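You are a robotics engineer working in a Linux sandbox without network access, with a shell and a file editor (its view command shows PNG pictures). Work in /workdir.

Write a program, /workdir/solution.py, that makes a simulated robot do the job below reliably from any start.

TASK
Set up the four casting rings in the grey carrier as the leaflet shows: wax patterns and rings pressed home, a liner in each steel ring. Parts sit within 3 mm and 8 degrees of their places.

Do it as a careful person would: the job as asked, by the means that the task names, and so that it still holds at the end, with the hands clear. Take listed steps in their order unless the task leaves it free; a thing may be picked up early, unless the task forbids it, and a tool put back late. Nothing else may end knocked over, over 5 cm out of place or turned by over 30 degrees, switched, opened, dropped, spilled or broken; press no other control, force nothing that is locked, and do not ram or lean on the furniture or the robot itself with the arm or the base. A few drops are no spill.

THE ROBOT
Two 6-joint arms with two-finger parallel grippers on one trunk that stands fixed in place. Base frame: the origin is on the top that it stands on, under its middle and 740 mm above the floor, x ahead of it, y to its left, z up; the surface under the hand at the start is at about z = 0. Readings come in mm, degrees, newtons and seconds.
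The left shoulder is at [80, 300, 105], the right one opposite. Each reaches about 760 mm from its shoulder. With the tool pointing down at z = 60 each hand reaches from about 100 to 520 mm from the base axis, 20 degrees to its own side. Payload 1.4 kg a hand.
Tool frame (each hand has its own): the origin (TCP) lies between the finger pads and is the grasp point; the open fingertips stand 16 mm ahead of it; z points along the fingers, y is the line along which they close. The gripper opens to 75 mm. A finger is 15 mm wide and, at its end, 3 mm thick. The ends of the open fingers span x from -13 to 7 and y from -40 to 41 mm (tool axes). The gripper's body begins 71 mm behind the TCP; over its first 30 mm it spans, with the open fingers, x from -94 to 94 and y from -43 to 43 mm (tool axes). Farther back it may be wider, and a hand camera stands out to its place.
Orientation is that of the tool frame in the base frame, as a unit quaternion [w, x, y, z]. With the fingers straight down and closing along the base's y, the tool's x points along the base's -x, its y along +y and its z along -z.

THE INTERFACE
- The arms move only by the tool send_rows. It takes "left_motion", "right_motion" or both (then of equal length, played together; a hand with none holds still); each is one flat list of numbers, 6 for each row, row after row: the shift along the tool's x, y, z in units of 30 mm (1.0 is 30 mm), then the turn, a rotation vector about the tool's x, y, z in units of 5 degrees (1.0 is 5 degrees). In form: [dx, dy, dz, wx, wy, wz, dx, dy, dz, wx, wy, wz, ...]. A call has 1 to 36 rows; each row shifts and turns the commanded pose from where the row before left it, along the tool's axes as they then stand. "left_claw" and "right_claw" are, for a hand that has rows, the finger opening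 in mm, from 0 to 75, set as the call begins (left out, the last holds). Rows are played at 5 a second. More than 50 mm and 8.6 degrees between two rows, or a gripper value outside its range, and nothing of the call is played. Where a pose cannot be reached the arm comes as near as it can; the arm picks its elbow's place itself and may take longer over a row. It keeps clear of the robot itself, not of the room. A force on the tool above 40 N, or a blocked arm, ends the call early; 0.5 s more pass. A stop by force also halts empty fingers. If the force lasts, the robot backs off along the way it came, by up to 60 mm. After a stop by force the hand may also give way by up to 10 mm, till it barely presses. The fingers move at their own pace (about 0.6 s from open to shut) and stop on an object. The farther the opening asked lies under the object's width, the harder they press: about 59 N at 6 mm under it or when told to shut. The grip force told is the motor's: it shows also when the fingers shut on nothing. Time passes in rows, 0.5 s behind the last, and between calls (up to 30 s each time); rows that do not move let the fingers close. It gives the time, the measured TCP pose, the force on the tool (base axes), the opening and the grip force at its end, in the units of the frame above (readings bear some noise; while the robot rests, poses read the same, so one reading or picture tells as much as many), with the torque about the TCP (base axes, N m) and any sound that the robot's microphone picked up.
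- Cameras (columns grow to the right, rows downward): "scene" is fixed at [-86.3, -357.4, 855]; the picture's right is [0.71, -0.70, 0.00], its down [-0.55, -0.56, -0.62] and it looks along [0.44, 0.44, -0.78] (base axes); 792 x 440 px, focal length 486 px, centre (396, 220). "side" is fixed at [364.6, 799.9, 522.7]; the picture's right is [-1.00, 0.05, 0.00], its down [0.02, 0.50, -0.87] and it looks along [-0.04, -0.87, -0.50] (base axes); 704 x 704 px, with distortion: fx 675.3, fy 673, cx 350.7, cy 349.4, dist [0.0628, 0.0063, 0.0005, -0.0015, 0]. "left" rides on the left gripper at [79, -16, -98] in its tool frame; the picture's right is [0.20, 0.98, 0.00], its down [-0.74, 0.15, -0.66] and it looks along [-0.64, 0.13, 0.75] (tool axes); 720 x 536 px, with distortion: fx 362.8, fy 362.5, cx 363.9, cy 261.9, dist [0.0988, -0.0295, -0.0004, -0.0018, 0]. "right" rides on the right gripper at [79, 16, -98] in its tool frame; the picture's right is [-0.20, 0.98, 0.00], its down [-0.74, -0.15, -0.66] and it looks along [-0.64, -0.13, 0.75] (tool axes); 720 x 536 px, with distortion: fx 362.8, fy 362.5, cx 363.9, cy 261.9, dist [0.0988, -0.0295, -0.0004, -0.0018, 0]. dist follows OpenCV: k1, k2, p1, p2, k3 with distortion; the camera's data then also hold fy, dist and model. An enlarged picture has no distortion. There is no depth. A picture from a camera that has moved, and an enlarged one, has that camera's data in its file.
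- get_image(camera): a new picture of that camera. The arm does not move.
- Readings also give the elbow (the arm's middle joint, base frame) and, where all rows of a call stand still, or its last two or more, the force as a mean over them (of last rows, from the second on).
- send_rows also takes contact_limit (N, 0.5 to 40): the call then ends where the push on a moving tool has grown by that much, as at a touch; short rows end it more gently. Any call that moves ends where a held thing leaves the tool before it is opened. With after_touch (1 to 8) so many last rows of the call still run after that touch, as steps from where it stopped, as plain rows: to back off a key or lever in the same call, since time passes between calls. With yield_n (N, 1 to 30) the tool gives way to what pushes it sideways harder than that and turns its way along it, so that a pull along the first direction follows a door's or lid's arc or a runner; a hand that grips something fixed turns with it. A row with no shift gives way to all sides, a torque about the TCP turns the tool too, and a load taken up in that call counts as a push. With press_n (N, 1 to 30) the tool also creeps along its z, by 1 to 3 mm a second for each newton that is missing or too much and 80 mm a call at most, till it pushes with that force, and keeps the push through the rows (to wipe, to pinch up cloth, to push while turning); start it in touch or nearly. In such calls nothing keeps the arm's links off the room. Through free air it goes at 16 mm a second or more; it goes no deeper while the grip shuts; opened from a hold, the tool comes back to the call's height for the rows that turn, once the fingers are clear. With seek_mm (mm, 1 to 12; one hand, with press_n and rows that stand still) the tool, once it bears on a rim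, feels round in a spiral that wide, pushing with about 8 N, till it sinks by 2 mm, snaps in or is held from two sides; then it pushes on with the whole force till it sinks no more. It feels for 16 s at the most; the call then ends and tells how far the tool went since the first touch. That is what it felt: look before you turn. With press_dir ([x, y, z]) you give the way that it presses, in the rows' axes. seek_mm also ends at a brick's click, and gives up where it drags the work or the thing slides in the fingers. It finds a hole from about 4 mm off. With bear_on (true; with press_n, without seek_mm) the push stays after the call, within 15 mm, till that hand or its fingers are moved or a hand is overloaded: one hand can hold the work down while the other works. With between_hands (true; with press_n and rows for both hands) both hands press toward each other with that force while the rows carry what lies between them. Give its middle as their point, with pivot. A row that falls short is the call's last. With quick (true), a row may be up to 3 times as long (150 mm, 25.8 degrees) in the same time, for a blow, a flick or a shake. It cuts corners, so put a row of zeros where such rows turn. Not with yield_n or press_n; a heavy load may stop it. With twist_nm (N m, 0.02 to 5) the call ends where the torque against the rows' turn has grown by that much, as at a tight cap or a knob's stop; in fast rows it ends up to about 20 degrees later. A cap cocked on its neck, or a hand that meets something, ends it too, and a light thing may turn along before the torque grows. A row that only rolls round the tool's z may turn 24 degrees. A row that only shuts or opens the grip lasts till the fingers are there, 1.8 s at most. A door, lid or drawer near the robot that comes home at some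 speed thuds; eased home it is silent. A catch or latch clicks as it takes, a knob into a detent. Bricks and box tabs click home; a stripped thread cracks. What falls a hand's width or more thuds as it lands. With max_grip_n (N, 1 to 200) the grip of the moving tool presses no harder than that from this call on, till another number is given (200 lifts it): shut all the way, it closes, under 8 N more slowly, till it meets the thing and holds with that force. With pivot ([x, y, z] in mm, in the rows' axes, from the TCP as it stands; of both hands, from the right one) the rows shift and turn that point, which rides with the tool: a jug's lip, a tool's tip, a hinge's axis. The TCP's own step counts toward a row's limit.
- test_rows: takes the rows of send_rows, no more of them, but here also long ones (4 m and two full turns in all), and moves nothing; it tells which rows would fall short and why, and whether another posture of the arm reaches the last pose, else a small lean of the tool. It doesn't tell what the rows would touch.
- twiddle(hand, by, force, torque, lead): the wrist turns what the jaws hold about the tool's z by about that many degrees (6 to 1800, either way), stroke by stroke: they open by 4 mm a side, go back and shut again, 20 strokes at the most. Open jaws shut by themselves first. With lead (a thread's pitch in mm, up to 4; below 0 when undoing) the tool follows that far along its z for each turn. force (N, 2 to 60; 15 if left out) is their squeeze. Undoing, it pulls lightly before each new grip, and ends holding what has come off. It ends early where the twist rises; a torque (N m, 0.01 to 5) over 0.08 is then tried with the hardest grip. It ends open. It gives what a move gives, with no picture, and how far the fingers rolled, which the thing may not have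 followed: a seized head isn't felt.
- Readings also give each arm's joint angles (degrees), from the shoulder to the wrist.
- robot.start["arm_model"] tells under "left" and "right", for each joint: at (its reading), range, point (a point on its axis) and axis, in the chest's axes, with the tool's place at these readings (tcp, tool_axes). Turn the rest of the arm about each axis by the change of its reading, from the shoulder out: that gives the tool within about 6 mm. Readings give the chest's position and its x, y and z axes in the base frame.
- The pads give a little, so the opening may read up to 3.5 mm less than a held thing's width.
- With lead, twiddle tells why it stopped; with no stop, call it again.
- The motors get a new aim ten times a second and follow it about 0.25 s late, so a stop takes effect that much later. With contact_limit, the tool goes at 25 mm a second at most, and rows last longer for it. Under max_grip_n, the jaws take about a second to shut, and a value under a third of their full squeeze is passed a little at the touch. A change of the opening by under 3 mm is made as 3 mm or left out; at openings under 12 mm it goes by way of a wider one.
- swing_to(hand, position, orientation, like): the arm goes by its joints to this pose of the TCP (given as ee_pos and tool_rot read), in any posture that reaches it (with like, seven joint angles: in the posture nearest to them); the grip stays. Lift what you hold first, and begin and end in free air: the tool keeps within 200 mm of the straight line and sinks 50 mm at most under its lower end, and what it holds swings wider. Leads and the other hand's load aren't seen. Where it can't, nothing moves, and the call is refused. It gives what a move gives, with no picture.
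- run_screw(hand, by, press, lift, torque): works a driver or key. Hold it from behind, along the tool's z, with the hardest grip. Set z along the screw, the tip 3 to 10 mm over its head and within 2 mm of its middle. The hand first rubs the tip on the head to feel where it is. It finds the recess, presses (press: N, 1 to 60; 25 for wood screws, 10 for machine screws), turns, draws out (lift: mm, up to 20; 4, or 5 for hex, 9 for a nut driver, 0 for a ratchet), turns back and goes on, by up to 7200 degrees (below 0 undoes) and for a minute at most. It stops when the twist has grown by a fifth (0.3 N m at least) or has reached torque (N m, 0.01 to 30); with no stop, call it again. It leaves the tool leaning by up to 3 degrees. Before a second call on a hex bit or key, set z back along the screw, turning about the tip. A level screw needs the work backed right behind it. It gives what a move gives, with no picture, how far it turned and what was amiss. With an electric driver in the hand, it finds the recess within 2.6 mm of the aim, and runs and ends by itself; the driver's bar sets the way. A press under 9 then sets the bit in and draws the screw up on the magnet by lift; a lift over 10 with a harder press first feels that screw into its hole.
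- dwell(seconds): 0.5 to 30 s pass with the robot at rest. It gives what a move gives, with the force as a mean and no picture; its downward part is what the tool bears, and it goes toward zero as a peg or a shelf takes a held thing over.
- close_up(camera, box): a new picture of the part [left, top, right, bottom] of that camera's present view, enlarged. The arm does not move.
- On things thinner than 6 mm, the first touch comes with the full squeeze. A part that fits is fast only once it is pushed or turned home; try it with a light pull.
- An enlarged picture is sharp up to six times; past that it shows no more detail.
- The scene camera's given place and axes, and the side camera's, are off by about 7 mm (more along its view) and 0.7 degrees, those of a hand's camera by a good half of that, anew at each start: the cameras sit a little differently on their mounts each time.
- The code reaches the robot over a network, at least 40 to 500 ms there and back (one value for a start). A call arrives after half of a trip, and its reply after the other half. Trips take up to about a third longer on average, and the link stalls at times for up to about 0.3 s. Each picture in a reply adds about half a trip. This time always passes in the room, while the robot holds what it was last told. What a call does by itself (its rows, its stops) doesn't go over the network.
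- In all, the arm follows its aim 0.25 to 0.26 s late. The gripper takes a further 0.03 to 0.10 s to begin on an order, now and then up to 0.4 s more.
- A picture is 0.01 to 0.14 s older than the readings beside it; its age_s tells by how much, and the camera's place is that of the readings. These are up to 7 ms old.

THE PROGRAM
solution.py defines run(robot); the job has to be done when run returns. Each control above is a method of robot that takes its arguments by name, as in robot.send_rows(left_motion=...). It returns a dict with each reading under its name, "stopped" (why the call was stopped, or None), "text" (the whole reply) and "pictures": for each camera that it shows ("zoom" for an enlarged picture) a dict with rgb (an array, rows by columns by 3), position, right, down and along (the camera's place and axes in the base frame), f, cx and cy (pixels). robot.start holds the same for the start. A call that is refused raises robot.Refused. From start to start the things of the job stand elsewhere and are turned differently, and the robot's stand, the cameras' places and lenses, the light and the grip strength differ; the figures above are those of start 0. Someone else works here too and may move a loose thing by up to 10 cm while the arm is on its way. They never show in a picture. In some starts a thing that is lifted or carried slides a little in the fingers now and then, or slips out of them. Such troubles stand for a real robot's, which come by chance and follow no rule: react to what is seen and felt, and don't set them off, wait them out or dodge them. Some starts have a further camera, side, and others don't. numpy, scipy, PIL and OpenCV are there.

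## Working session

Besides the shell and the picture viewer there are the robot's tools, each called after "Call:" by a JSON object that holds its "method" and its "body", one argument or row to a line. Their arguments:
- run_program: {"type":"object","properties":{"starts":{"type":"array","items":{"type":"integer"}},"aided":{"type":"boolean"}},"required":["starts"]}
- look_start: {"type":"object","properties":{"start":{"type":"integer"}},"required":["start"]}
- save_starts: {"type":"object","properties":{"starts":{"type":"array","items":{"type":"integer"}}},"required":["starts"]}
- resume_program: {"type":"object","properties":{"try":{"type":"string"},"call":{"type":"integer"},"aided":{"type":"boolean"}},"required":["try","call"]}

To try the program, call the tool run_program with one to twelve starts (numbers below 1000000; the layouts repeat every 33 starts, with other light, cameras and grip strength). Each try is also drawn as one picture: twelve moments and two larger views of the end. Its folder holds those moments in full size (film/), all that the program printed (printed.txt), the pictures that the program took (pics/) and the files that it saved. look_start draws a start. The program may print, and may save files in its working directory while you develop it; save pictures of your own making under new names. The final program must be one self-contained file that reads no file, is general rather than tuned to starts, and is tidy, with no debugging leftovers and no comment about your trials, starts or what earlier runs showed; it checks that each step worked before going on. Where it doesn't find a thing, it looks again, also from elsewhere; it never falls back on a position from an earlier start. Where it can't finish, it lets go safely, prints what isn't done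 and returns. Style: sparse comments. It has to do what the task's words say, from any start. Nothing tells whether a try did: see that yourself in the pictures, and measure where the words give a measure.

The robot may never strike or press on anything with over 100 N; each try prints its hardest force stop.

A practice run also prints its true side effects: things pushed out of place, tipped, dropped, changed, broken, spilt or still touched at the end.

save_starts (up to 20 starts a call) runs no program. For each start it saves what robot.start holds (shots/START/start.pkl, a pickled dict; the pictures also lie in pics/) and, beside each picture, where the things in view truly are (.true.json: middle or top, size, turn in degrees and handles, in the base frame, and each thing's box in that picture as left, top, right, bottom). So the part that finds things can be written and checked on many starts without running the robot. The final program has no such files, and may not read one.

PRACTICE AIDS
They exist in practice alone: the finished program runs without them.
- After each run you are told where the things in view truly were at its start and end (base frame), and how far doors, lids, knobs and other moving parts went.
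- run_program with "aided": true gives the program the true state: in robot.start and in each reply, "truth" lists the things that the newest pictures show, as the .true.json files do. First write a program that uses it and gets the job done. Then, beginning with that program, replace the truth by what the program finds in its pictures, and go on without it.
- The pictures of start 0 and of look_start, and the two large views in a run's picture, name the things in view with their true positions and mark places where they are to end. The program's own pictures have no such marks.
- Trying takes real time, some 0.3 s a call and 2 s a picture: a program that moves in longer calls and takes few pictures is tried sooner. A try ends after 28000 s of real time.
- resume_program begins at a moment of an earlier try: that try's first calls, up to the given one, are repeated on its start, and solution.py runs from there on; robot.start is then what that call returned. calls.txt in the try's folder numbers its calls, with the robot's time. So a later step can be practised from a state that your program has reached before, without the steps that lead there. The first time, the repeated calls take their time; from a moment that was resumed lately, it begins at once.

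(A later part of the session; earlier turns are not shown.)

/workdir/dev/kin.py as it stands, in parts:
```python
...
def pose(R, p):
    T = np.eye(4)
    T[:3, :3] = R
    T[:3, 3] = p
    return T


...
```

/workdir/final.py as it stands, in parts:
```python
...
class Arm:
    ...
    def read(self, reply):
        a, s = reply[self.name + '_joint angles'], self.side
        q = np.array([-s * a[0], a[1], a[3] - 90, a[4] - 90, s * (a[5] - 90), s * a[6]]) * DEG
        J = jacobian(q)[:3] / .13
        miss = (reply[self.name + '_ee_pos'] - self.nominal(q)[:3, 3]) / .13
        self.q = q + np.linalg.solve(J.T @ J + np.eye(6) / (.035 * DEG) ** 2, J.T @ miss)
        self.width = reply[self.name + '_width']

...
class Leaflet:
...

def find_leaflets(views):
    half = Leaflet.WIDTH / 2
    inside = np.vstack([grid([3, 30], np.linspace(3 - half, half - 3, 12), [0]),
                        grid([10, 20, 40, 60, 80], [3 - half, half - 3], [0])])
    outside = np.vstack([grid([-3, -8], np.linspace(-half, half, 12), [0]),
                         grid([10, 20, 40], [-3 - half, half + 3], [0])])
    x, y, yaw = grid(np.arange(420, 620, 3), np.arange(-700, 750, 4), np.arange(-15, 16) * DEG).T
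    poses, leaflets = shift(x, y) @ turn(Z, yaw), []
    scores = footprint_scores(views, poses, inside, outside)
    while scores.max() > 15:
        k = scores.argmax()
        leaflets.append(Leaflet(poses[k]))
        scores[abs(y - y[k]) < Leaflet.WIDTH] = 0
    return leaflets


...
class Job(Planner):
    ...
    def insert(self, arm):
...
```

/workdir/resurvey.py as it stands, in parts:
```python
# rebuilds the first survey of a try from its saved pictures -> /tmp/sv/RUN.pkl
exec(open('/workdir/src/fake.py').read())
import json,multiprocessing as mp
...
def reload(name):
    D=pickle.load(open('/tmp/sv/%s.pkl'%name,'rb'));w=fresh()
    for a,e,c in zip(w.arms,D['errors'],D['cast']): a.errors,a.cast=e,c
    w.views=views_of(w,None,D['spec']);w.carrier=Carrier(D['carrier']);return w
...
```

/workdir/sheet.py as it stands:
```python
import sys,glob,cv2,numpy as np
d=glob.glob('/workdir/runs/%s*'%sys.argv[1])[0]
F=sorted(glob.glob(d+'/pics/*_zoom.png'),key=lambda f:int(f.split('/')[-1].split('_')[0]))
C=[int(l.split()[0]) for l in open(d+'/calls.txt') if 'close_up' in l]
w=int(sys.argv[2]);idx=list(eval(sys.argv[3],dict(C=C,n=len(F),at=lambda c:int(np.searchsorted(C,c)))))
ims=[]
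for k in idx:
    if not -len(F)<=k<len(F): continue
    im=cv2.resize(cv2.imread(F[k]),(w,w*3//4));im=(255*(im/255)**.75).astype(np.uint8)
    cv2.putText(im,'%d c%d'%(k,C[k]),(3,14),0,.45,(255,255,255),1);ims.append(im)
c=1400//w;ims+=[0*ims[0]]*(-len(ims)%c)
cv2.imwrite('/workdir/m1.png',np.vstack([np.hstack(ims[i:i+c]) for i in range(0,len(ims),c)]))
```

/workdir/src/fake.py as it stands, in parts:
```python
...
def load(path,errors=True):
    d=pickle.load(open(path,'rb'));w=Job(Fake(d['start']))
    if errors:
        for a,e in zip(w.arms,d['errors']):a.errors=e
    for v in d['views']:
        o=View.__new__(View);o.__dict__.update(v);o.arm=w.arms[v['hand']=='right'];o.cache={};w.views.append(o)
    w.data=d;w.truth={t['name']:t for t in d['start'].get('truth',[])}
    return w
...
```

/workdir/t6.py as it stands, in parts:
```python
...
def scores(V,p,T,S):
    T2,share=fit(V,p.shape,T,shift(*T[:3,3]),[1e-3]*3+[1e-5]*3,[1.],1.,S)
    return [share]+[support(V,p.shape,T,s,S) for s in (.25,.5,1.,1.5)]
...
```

View /workdir/m1.png

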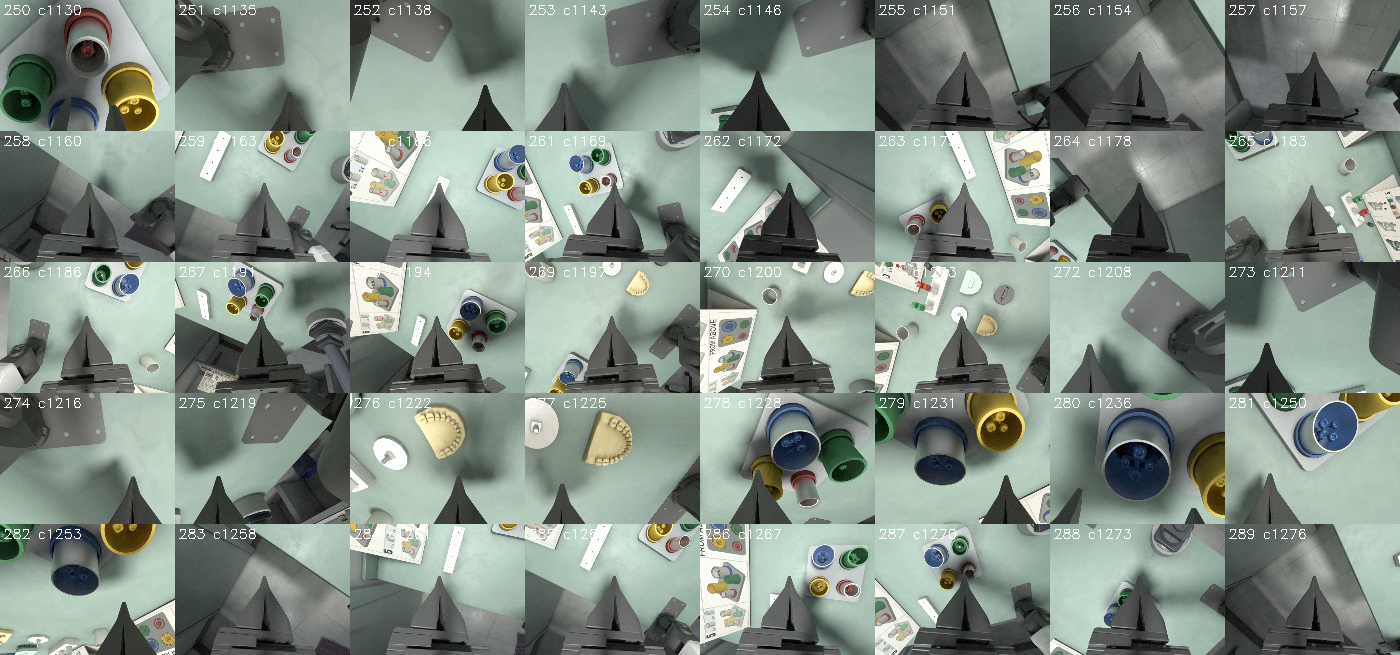

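```bash
cd /workdir; for d in runs/051_* runs/047_*; do echo $d $(stat -c %y $d/solution.py | cut -c12-19) $(stat -c %y $d | cut -c12-19); done; cat > t55.py <<'E'
import glob,pickle,numpy as np
R={}
for d in sorted(glob.glob('/workdir/runs/0[34]*')):
    cks=sorted(int(f.split('ck')[-1][:-4]) for f in glob.glob(d+'/ck*.pkl'))
    if cks: R[int(d.split('start')[1])%33]=[tuple(int(v) for v in l['pose'][:2,3]) for l in pickle.load(open(d+'/ck%d.pkl'%cks[0],'rb'))['leaflets']]
for k in sorted(R): print(k,R[k])
E
timeout 60 python3 t55.py
```

```text
runs/051_start5037 09:37:45 10:19:02
runs/051_start6044 09:37:44 10:24:02
runs/051_start6045 09:37:45 10:20:23
runs/051_start6060 09:37:53 10:27:16
runs/051_start6068 09:37:46 10:42:00
runs/051_start6070 09:37:53 11:29:21
runs/047_start4036 02:51:28 03:35:06
runs/047_start5019 02:51:19 03:25:03
runs/047_start5021 02:51:20 03:30:33
runs/047_start5022 02:51:28 03:25:01
runs/047_start5027 02:51:19 03:31:32
runs/047_start5029 02:51:19 03:35:30
0 [(510, 8), (504, -564)]
1 [(447, -36), (465, -572)]
2 [(537, 268), (516, -284)]
3 [(486, 4), (513, -472)]
4 [(489, 120), (519, -464)]
5 [(519, -8), (429, -548)]
6 [(537, 0)]
7 [(534, 28), (519, -572)]
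8 [(534, 120), (516, -476)]
9 [(516, 116), (510, -484)]
10 [(528, 180), (489, -396)]
11 [(507, -36), (420, -524)]
12 [(540, -8), (513, -576)]
13 [(519, -16), (495, -584)]
14 [(510, 176), (522, -372)]
15 [(477, 28), (525, -564)]
16 [(516, 212), (507, -384)]
17 [(519, 60), (495, -480)]
18 [(513, 4), (507, -580)]
19 [(525, 28), (516, -568)]
20 [(504, 116), (516, -476)]
21 [(519, 4), (495, -584)]
22 [(528, -272), (501, 400)]
23 [(522, -28), (498, -588)]
24 [(510, 184), (498, -384)]
25 [(498, -184), (522, 480)]
26 [(501, 16), (501, -536)]
27 [(510, 28), (498, -580)]
28 [(513, 184), (513, -372)]
29 [(483, 20), (459, -576)]
30 [(459, 220), (459, -328)]
31 [(540, 48), (423, -536)]
32 [(516, 200), (528, -528)]
```

```bash
cd /workdir; python3 - <<'E'
import sys
sys.path.insert(0,'/workdir/src'); from ed import *
sub('d_things.py','''        scores[abs(y - y[k]) < Leaflet.WIDTH] = 0
''','''        scores[(abs(y - y[k]) < Leaflet.WIDTH) | (x < x[k] - 70)] = 0
''','''def find_leaflets(views):
''','''def find_leaflets(views):
    """The leaflets, which stand side by side in a row."""
''')
E
cat > t56.py <<'E'
exec(open('/workdir/resurvey.py').read().split("if __name__")[0])
def go(name): return name,[tuple(int(v) for v in l.pose[:2,3]) for l in find_leaflets(reload(name).views)]
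with mp.Pool(2) as P:
    for r in P.imap(go,['051_start6070','041_start64','042_start38','040_start54','042_start36','043_start2035','044_start3028','043_start2044']): print(*r,flush=True)
E
timeout 120 python3 t56.py; python3 tidy.py | tail -1; diff final_v3.py final.py; python3 -m py_compile final.py
```

```text
051_start6070 [(543, 48), (522, -572)]
041_start64 [(540, 48), (504, -584)]
042_start38 [(522, -12), (513, -588), (525, 728)]
040_start54 [(519, 4), (504, -584)]
042_start36 [(486, 4), (513, -472)]
043_start2035 [(531, -276), (504, 400)]
044_start3028 [(498, -176), (522, 480)]
043_start2044 [(537, 48), (516, -576)]
2248 lines; longest 124 ; over 125: []
1159a1160
>     """The leaflets, which stand side by side in a row."""
1171c1172
<         scores[abs(y - y[k]) < Leaflet.WIDTH] = 0
---
>         scores[(abs(y - y[k]) < Leaflet.WIDTH) | (x < x[k] - 70)] = 0
```

```bash
cd /workdir; cp final.py final_v4.py; cp final.py solution.py; cp -r src src_bak14
```

```text
(no output)
```

Call:
{"method": "run_program", "body": {
  "starts": [6070,6066,6047,6051,6063,6040]
}}

```text
start 6070: the program ran to its end; ended at 2019 s after 1157 calls; force stops 1, the hardest at 40 N; side effects: none; picture: runs/052_start6070/film.png
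truly, at the start (base frame, mm): ring carrier middle [248.0, 28.0, 7.0], turned -91.0 degrees; red sprue base middle [252.0, 227.0, 11.0], turned 16.0 degrees; small ring liner middle [241.0, -217.0, 25.0], turned 171.0 degrees; green sprue base middle [94.0, 125.0, 11.0], turned 135.0 degrees; yellow sprue base middle [437.0, 25.0, 11.0], turned 154.0 degrees; blue sprue base middle [336.0, 253.0, 11.0], turned -9.0 degrees; large ring liner middle [492.0, -230.0, 25.0], turned 139.0 degrees; red wax pattern middle [389.0, 248.0, 4.0], turned 51.0 degrees; small steel ring middle [150.0, -222.0, 17.0], turned 171.0 degrees; green wax pattern middle [489.0, 290.0, 4.0], turned -126.0 degrees; green silicone ring middle [341.0, 166.0, 20.0], turned 151.0 degrees; yellow wax pattern middle [161.0, 225.0, 6.0], turned 96.0 degrees; yellow silicone ring middle [305.0, -142.0, 27.0], turned -10.0 degrees; blue wax pattern middle [460.0, 256.0, 7.0], turned 78.0 degrees; large steel ring middle [435.0, -64.0, 27.0], turned -25.0 degrees; green post middle [442.0, -338.0, 53.0], turned -90.0 degrees
truly, at the end (base frame, mm): ring carrier middle [248.0, 28.0, 7.0], turned -91.0 degrees; red sprue base middle [212.0, 67.0, 19.0], turned -53.0 degrees; small ring liner middle [212.0, 67.0, 39.0], turned 169.0 degrees; green sprue base middle [211.0, -7.0, 19.0], turned 103.0 degrees; yellow sprue base middle [282.0, 65.0, 19.0], turned 115.0 degrees; blue sprue base middle [280.0, -9.0, 19.0], turned 169.0 degrees; large ring liner middle [280.0, -10.0, 39.0], turned -157.0 degrees; red wax pattern middle [212.0, 67.0, 38.0], turned 79.0 degrees; small steel ring middle [212.0, 67.0, 41.0], turned 69.0 degrees; green wax pattern middle [211.0, -7.0, 38.0], turned -46.0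 degrees; green silicone ring middle [211.0, -7.0, 41.0], turned 121.0 degrees; yellow wax pattern middle [281.0, 64.0, 38.0], turned -108.0 degrees; yellow silicone ring middle [282.0, 65.0, 41.0], turned 30.0 degrees; blue wax pattern middle [280.0, -9.0, 38.0], turned -6.0 degrees; large steel ring middle [280.0, -9.0, 41.0], turned -9.0 degrees; black mounting plate middle [249.0, -450.0, 6.0], turned -90.0 degrees

start 6066: the program ran to its end; ended at 2352 s after 1365 calls; force stops 0; side effects: none; picture: runs/052_start6066/film.png
truly, at the start (base frame, mm): ring carrier middle [217.0, 5.0, 7.0], turned -93.0 degrees; red sprue base middle [290.0, 279.0, 11.0], turned -131.0 degrees; small ring liner middle [468.0, -234.0, 25.0], turned 62.0 degrees; green sprue base middle [172.0, 181.0, 11.0], turned -100.0 degrees; yellow sprue base middle [401.0, 327.0, 11.0], turned -15.0 degrees; blue sprue base middle [328.0, 171.0, 11.0], turned -94.0 degrees; large ring liner middle [80.0, -149.0, 25.0], turned 171.0 degrees; red wax pattern middle [437.0, -43.0, 4.0], turned 119.0 degrees; small steel ring middle [246.0, -126.0, 17.0], turned -30.0 degrees; green wax pattern middle [462.0, 159.0, 4.0], turned 95.0 degrees; green silicone ring middle [376.0, -52.0, 20.0], turned 11.0 degrees; yellow wax pattern middle [386.0, 21.0, 6.0], turned 17.0 degrees; yellow silicone ring middle [330.0, -277.0, 27.0], turned -151.0 degrees; blue wax pattern middle [424.0, -98.0, 7.0], turned 99.0 degrees; large steel ring middle [327.0, -183.0, 27.0], turned 103.0 degrees; green post middle [442.0, -338.0, 53.0], turned -90.0 degrees
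truly, at the end (base frame, mm): ring carrier middle [217.0, 5.0, 7.0], turned -93.0 degrees; red sprue base middle [183.0, 44.0, 19.0], turned -164.0 degrees; small ring liner middle [183.0, 44.0, 39.0], turned 79.0 degrees; green sprue base middle [179.0, -31.0, 19.0], turned 91.0 degrees; yellow sprue base middle [252.0, 41.0, 19.0], turned -113.0 degrees; blue sprue base middle [248.0, -34.0, 19.0], turned 61.0 degrees; large ring liner middle [249.0, -34.0, 39.0], turned 47.0 degrees; small steel ring middle [183.0, 44.0, 41.0], turned 62.0 degrees; green wax pattern middle [179.0, -30.0, 38.0], turned 20.0 degrees; green silicone ring middle [179.0, -31.0, 41.0], turned 55.0 degrees; yellow wax pattern middle [251.0, 42.0, 38.0], turned 168.0 degrees; yellow silicone ring middle [252.0, 41.0, 41.0], turned 45.0 degrees; blue wax pattern middle [248.0, -34.0, 38.0], turned -33.0 degrees; large steel ring middle [248.0, -34.0, 41.0], turned 157.0 degrees; black mounting plate middle [249.0, -450.0, 6.0], turned -90.0 degrees; yellow lower model middle [253.0, -350.0, 12.0], turned -90.0 degrees

start 6047: the program ran to its end; ended at 2113 s after 1157 calls; force stops 0; side effects: none; picture: runs/052_start6047/film.png
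truly, at the start (base frame, mm): ring carrier middle [318.0, 108.0, 7.0], turned 179.0 degrees; red sprue base middle [310.0, 287.0, 11.0], turned 28.0 degrees; small ring liner middle [488.0, 105.0, 25.0], turned -66.0 degrees; green sprue base middle [141.0, -1.0, 11.0], turned 5.0 degrees; yellow sprue base middle [160.0, 394.0, 11.0], turned -150.0 degrees; blue sprue base middle [302.0, 397.0, 11.0], turned 17.0 degrees; large ring liner middle [332.0, -104.0, 25.0], turned 60.0 degrees; red wax pattern middle [440.0, 152.0, 4.0], turned -25.0 degrees; small steel ring middle [252.0, -77.0, 17.0], turned 92.0 degrees; green wax pattern middle [425.0, 385.0, 4.0], turned -151.0 degrees; green silicone ring middle [434.0, -98.0, 20.0], turned 45.0 degrees; yellow wax pattern middle [73.0, 170.0, 6.0], turned 86.0 degrees; yellow silicone ring middle [158.0, -194.0, 27.0], turned -48.0 degrees; blue wax pattern middle [165.0, 170.0, 7.0], turned 131.0 degrees; large steel ring middle [153.0, 78.0, 27.0], turned -111.0 degrees; incisal pin middle [439.0, -337.0, 49.0], turned -90.0 degrees
truly, at the end (base frame, mm): ring carrier middle [319.0, 108.0, 7.0], turned 179.0 degrees; red sprue base middle [357.0, 143.0, 19.0], turned -60.0 degrees; small ring liner middle [357.0, 143.0, 39.0], turned -46.0 degrees; green sprue base middle [284.0, 144.0, 19.0], turned -51.0 degrees; yellow sprue base middle [356.0, 73.0, 19.0], turned 105.0 degrees; blue sprue base middle [281.0, 75.0, 19.0], turned -80.0 degrees; large ring liner middle [282.0, 75.0, 39.0], turned 134.0 degrees; red wax pattern middle [357.0, 143.0, 38.0], turned 101.0 degrees; small steel ring middle [357.0, 143.0, 41.0], turned 144.0 degrees; green wax pattern middle [284.0, 144.0, 38.0], turned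 -8.0 degrees; green silicone ring middle [284.0, 144.0, 41.0], turned -179.0 degrees; yellow wax pattern middle [357.0, 72.0, 38.0], turned -15.0 degrees; yellow silicone ring middle [356.0, 73.0, 41.0], turned 25.0 degrees; blue wax pattern middle [281.0, 75.0, 38.0], turned 32.0 degrees; large steel ring middle [281.0, 75.0, 41.0], turned 49.0 degrees; articulator frame middle [307.0, -475.0, 11.0], turned -90.0 degrees

start 6051: the program ran to its end; ended at 2258 s after 1319 calls; force stops 0; side effects: none; picture: runs/052_start6051/film.png
truly, at the start (base frame, mm): ring carrier middle [348.0, 11.0, 7.0], turned -179.0 degrees; red sprue base middle [243.0, 232.0, 11.0], turned -158.0 degrees; small ring liner middle [289.0, -124.0, 25.0], turned 2.0 degrees; green sprue base middle [290.0, 149.0, 11.0], turned -82.0 degrees; yellow sprue base middle [159.0, 230.0, 11.0], turned 145.0 degrees; blue sprue base middle [216.0, 145.0, 11.0], turned -88.0 degrees; large ring liner middle [221.0, -186.0, 25.0], turned 71.0 degrees; red wax pattern middle [523.0, 272.0, 4.0], turned -155.0 degrees; small steel ring middle [412.0, -195.0, 17.0], turned 28.0 degrees; green wax pattern middle [349.0, -117.0, 4.0], turned -139.0 degrees; green silicone ring middle [200.0, 36.0, 20.0], turned 116.0 degrees; yellow wax pattern middle [439.0, -92.0, 6.0], turned -168.0 degrees; yellow silicone ring middle [296.0, -257.0, 27.0], turned 114.0 degrees; blue wax pattern middle [373.0, 144.0, 7.0], turned -156.0 degrees; large steel ring middle [199.0, -70.0, 27.0], turned -107.0 degrees; green post middle [442.0, -338.0, 53.0], turned -90.0 degrees
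truly, at the end (base frame, mm): ring carrier middle [348.0, 11.0, 7.0], turned -179.0 degrees; red sprue base middle [385.0, 47.0, 19.0], turned -50.0 degrees; small ring liner middle [385.0, 47.0, 39.0], turned 70.0 degrees; green sprue base middle [310.0, 46.0, 19.0], turned -176.0 degrees; yellow sprue base middle [385.0, -23.0, 19.0], turned 10.0 degrees; blue sprue base middle [311.0, -23.0, 19.0], turned -30.0 degrees; large ring liner middle [311.0, -24.0, 39.0], turned 164.0 degrees; red wax pattern middle [385.0, 47.0, 38.0], turned 158.0 degrees; small steel ring middle [385.0, 47.0, 41.0], turned -110.0 degrees; green wax pattern middle [309.0, 45.0, 38.0], turned -149.0 degrees; green silicone ring middle [310.0, 46.0, 41.0], turned -180.0 degrees; yellow wax pattern middle [387.0, -22.0, 38.0], turned 41.0 degrees; yellow silicone ring middle [385.0, -23.0, 41.0], turned 111.0 degrees; blue wax pattern middle [311.0, -23.0, 38.0], turned 51.0 degrees; large steel ring middle [311.0, -23.0, 41.0], turned -131.0 degrees; black mounting plate middle [249.0, -450.0, 6.0], turned -90.0 degrees

start 6063: the program ran to its end; ended at 3002 s after 1360 calls; force stops 0; side effects: none; picture: runs/052_start6063/film.png
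truly, at the start (base frame, mm): ring carrier middle [302.0, 219.0, 7.0], turned -94.0 degrees; red sprue base middle [354.0, 360.0, 11.0], turned 28.0 degrees; small ring liner middle [101.0, -39.0, 25.0], turned 66.0 degrees; green sprue base middle [354.0, 526.0, 11.0], turned 153.0 degrees; yellow sprue base middle [88.0, 472.0, 11.0], turned 85.0 degrees; blue sprue base middle [188.0, 389.0, 11.0], turned -80.0 degrees; large ring liner middle [430.0, 110.0, 25.0], turned -76.0 degrees; red wax pattern middle [164.0, 263.0, 4.0], turned -71.0 degrees; small steel ring middle [423.0, -21.0, 17.0], turned -22.0 degrees; green wax pattern middle [533.0, 517.0, 4.0], turned 2.0 degrees; green silicone ring middle [430.0, 257.0, 20.0], turned 123.0 degrees; yellow wax pattern middle [257.0, 116.0, 6.0], turned 79.0 degrees; yellow silicone ring middle [307.0, -15.0, 27.0], turned 158.0 degrees; blue wax pattern middle [245.0, 501.0, 7.0], turned 107.0 degrees; large steel ring middle [119.0, 99.0, 27.0], turned 137.0 degrees; incisal pin middle [439.0, -237.0, 49.0], turned -90.0 degrees
truly, at the end (base frame, mm): ring carrier middle [302.0, 219.0, 7.0], turned -94.0 degrees; red sprue base middle [269.0, 258.0, 19.0], turned 9.0 degrees; small ring liner middle [269.0, 257.0, 39.0], turned 164.0 degrees; green sprue base middle [263.0, 184.0, 19.0], turned 6.0 degrees; yellow sprue base middle [339.0, 252.0, 19.0], turned -6.0 degrees; blue sprue base middle [333.0, 179.0, 19.0], turned 135.0 degrees; large ring liner middle [333.0, 178.0, 39.0], turned -20.0 degrees; red wax pattern middle [270.0, 258.0, 38.0], turned -141.0 degrees; small steel ring middle [270.0, 258.0, 41.0], turned -104.0 degrees; green wax pattern middle [262.0, 185.0, 38.0], turned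 162.0 degrees; green silicone ring middle [263.0, 184.0, 41.0], turned -77.0 degrees; yellow wax pattern middle [337.0, 252.0, 38.0], turned -150.0 degrees; yellow silicone ring middle [339.0, 252.0, 41.0], turned -85.0 degrees; blue wax pattern middle [333.0, 179.0, 38.0], turned 77.0 degrees; large steel ring middle [333.0, 179.0, 41.0], turned 60.0 degrees; articulator frame middle [307.0, -375.0, 11.0], turned -90.0 degrees

start 6040: the program ran to its end; ended at 2119 s after 1228 calls; force stops 0; side effects: none; picture: runs/052_start6040/film.png
truly, at the start (base frame, mm): ring carrier middle [207.0, 21.0, 7.0], turned -85.0 degrees; red sprue base middle [268.0, 222.0, 11.0], turned -97.0 degrees; small ring liner middle [205.0, -193.0, 25.0], turned -46.0 degrees; green sprue base middle [499.0, 265.0, 11.0], turned 171.0 degrees; yellow sprue base middle [362.0, 318.0, 11.0], turned -110.0 degrees; blue sprue base middle [132.0, 183.0, 11.0], turned 3.0 degrees; large ring liner middle [372.0, -221.0, 25.0], turned -33.0 degrees; red wax pattern middle [311.0, 172.0, 4.0], turned 35.0 degrees; small steel ring middle [285.0, -269.0, 17.0], turned -116.0 degrees; green wax pattern middle [361.0, -117.0, 4.0], turned 98.0 degrees; green silicone ring middle [103.0, -150.0, 20.0], turned -11.0 degrees; yellow wax pattern middle [215.0, 179.0, 6.0], turned 71.0 degrees; yellow silicone ring middle [371.0, 50.0, 27.0], turned -170.0 degrees; blue wax pattern middle [246.0, 328.0, 7.0], turned -42.0 degrees; large steel ring middle [310.0, -135.0, 27.0], turned 84.0 degrees; green post middle [392.0, -338.0, 53.0], turned -90.0 degrees
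truly, at the end (base frame, mm): ring carrier middle [207.0, 22.0, 7.0], turned -85.0 degrees; red sprue base middle [168.0, 56.0, 19.0], turned 175.0 degrees; small ring liner middle [168.0, 56.0, 39.0], turned 28.0 degrees; green sprue base middle [174.0, -17.0, 19.0], turned 89.0 degrees; yellow sprue base middle [238.0, 62.0, 19.0], turned 154.0 degrees; blue sprue base middle [243.0, -12.0, 19.0], turned -121.0 degrees; large ring liner middle [243.0, -12.0, 39.0], turned 94.0 degrees; red wax pattern middle [168.0, 56.0, 38.0], turned 136.0 degrees; small steel ring middle [168.0, 56.0, 41.0], turned 55.0 degrees; green wax pattern middle [173.0, -18.0, 38.0], turned -151.0 degrees; green silicone ring middle [174.0, -17.0, 41.0], turned 80.0 degrees; yellow wax pattern middle [236.0, 61.0, 38.0], turned -130.0 degrees; yellow silicone ring middle [238.0, 62.0, 41.0], turned 59.0 degrees; blue wax pattern middle [243.0, -12.0, 38.0], turned -22.0 degrees; large steel ring middle [243.0, -12.0, 41.0], turned 17.0 degrees; black mounting plate middle [199.0, -450.0, 6.0], turned -90.0 degrees
```

```bash
cd /workdir; cmp solution.py final_v4.py && echo "solution.py is the tested file"; grep -n -E "open\(|pickle|note\(|show\(|checkpoint" solution.py | head; python3 sheet.py 051_start5037 140 "range(n-90,n)"; cp m1.png m2.png; python3 sheet.py 052_start6066 140 "range(n-100,n)"; for r in 051_start5037 051_start6060 051_start6068 051_start6045 051_start6070 051_start6044 052_start6070 052_start6066 052_start6047 052_start6051 052_start6063 052_start6040; do echo $r $(awk '$1>2 && /swing_to/{printf "%s ",$1}' runs/$r/calls.txt); done
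```

```text
solution.py is the tested file
051_start5037
051_start6060 756 757
051_start6068 842 843 868 869
051_start6045
051_start6070
051_start6044
052_start6070 398 399 1044 1045
052_start6066 356 357
052_start6047 969 970
052_start6051 790 791
052_start6063 234 235 435 436 459 460
052_start6040
```

View /workdir/m1.png

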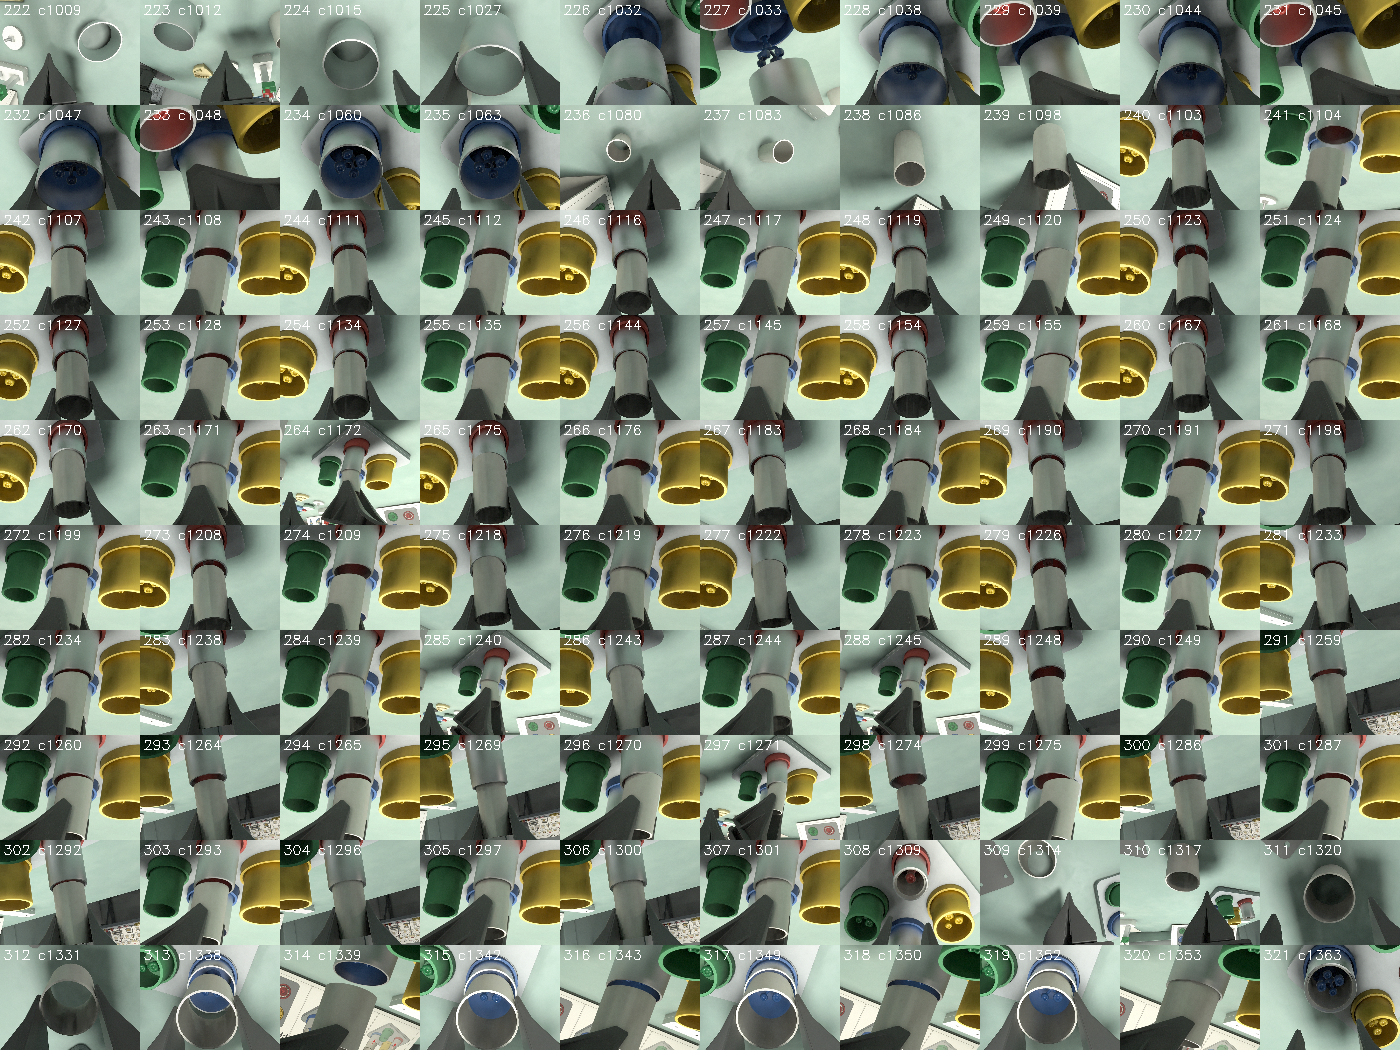

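View /workdir/m2.png

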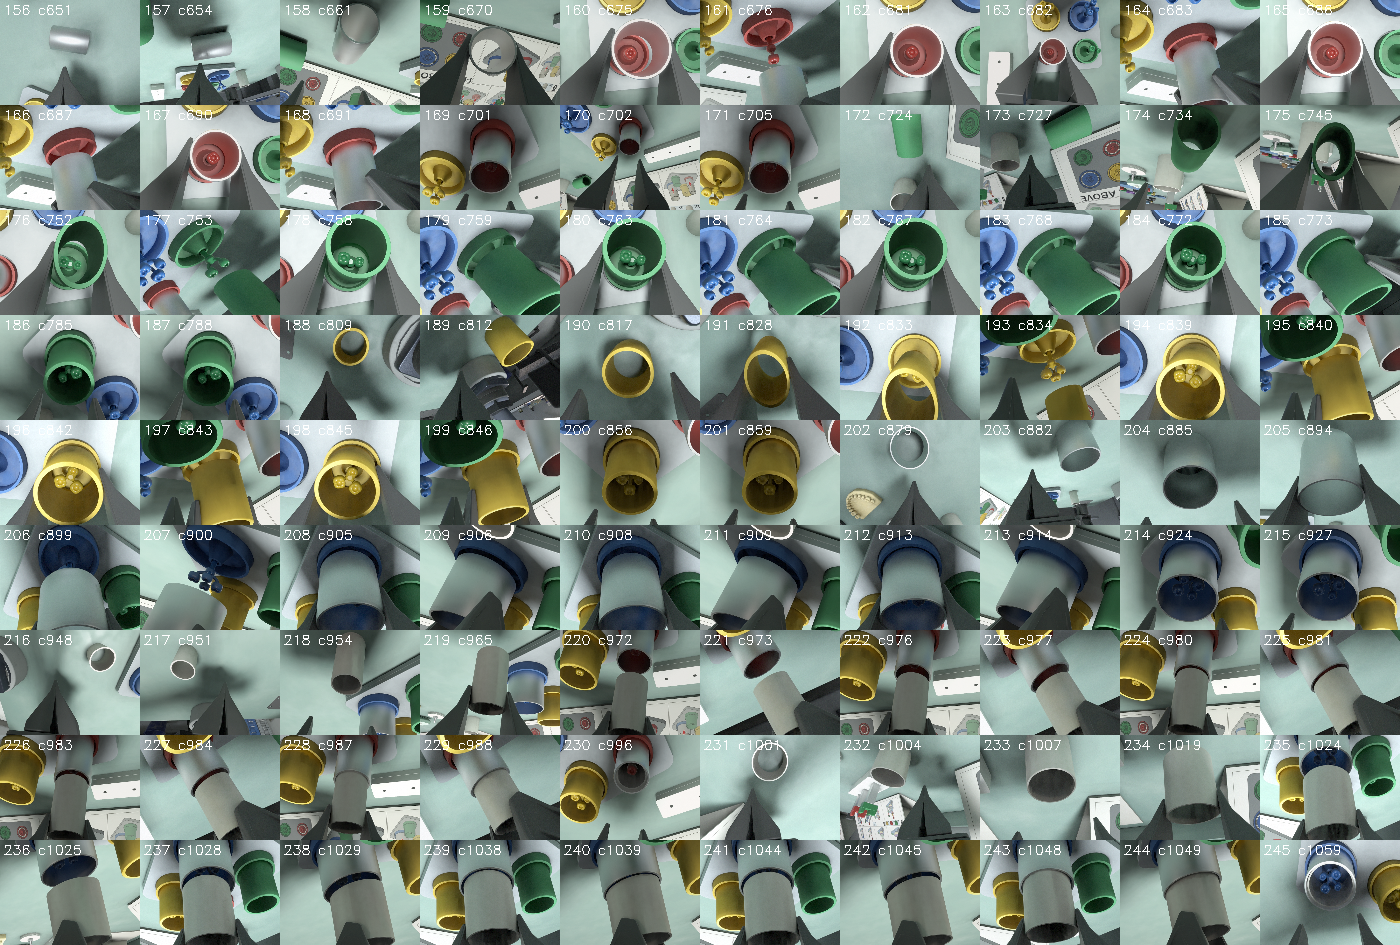

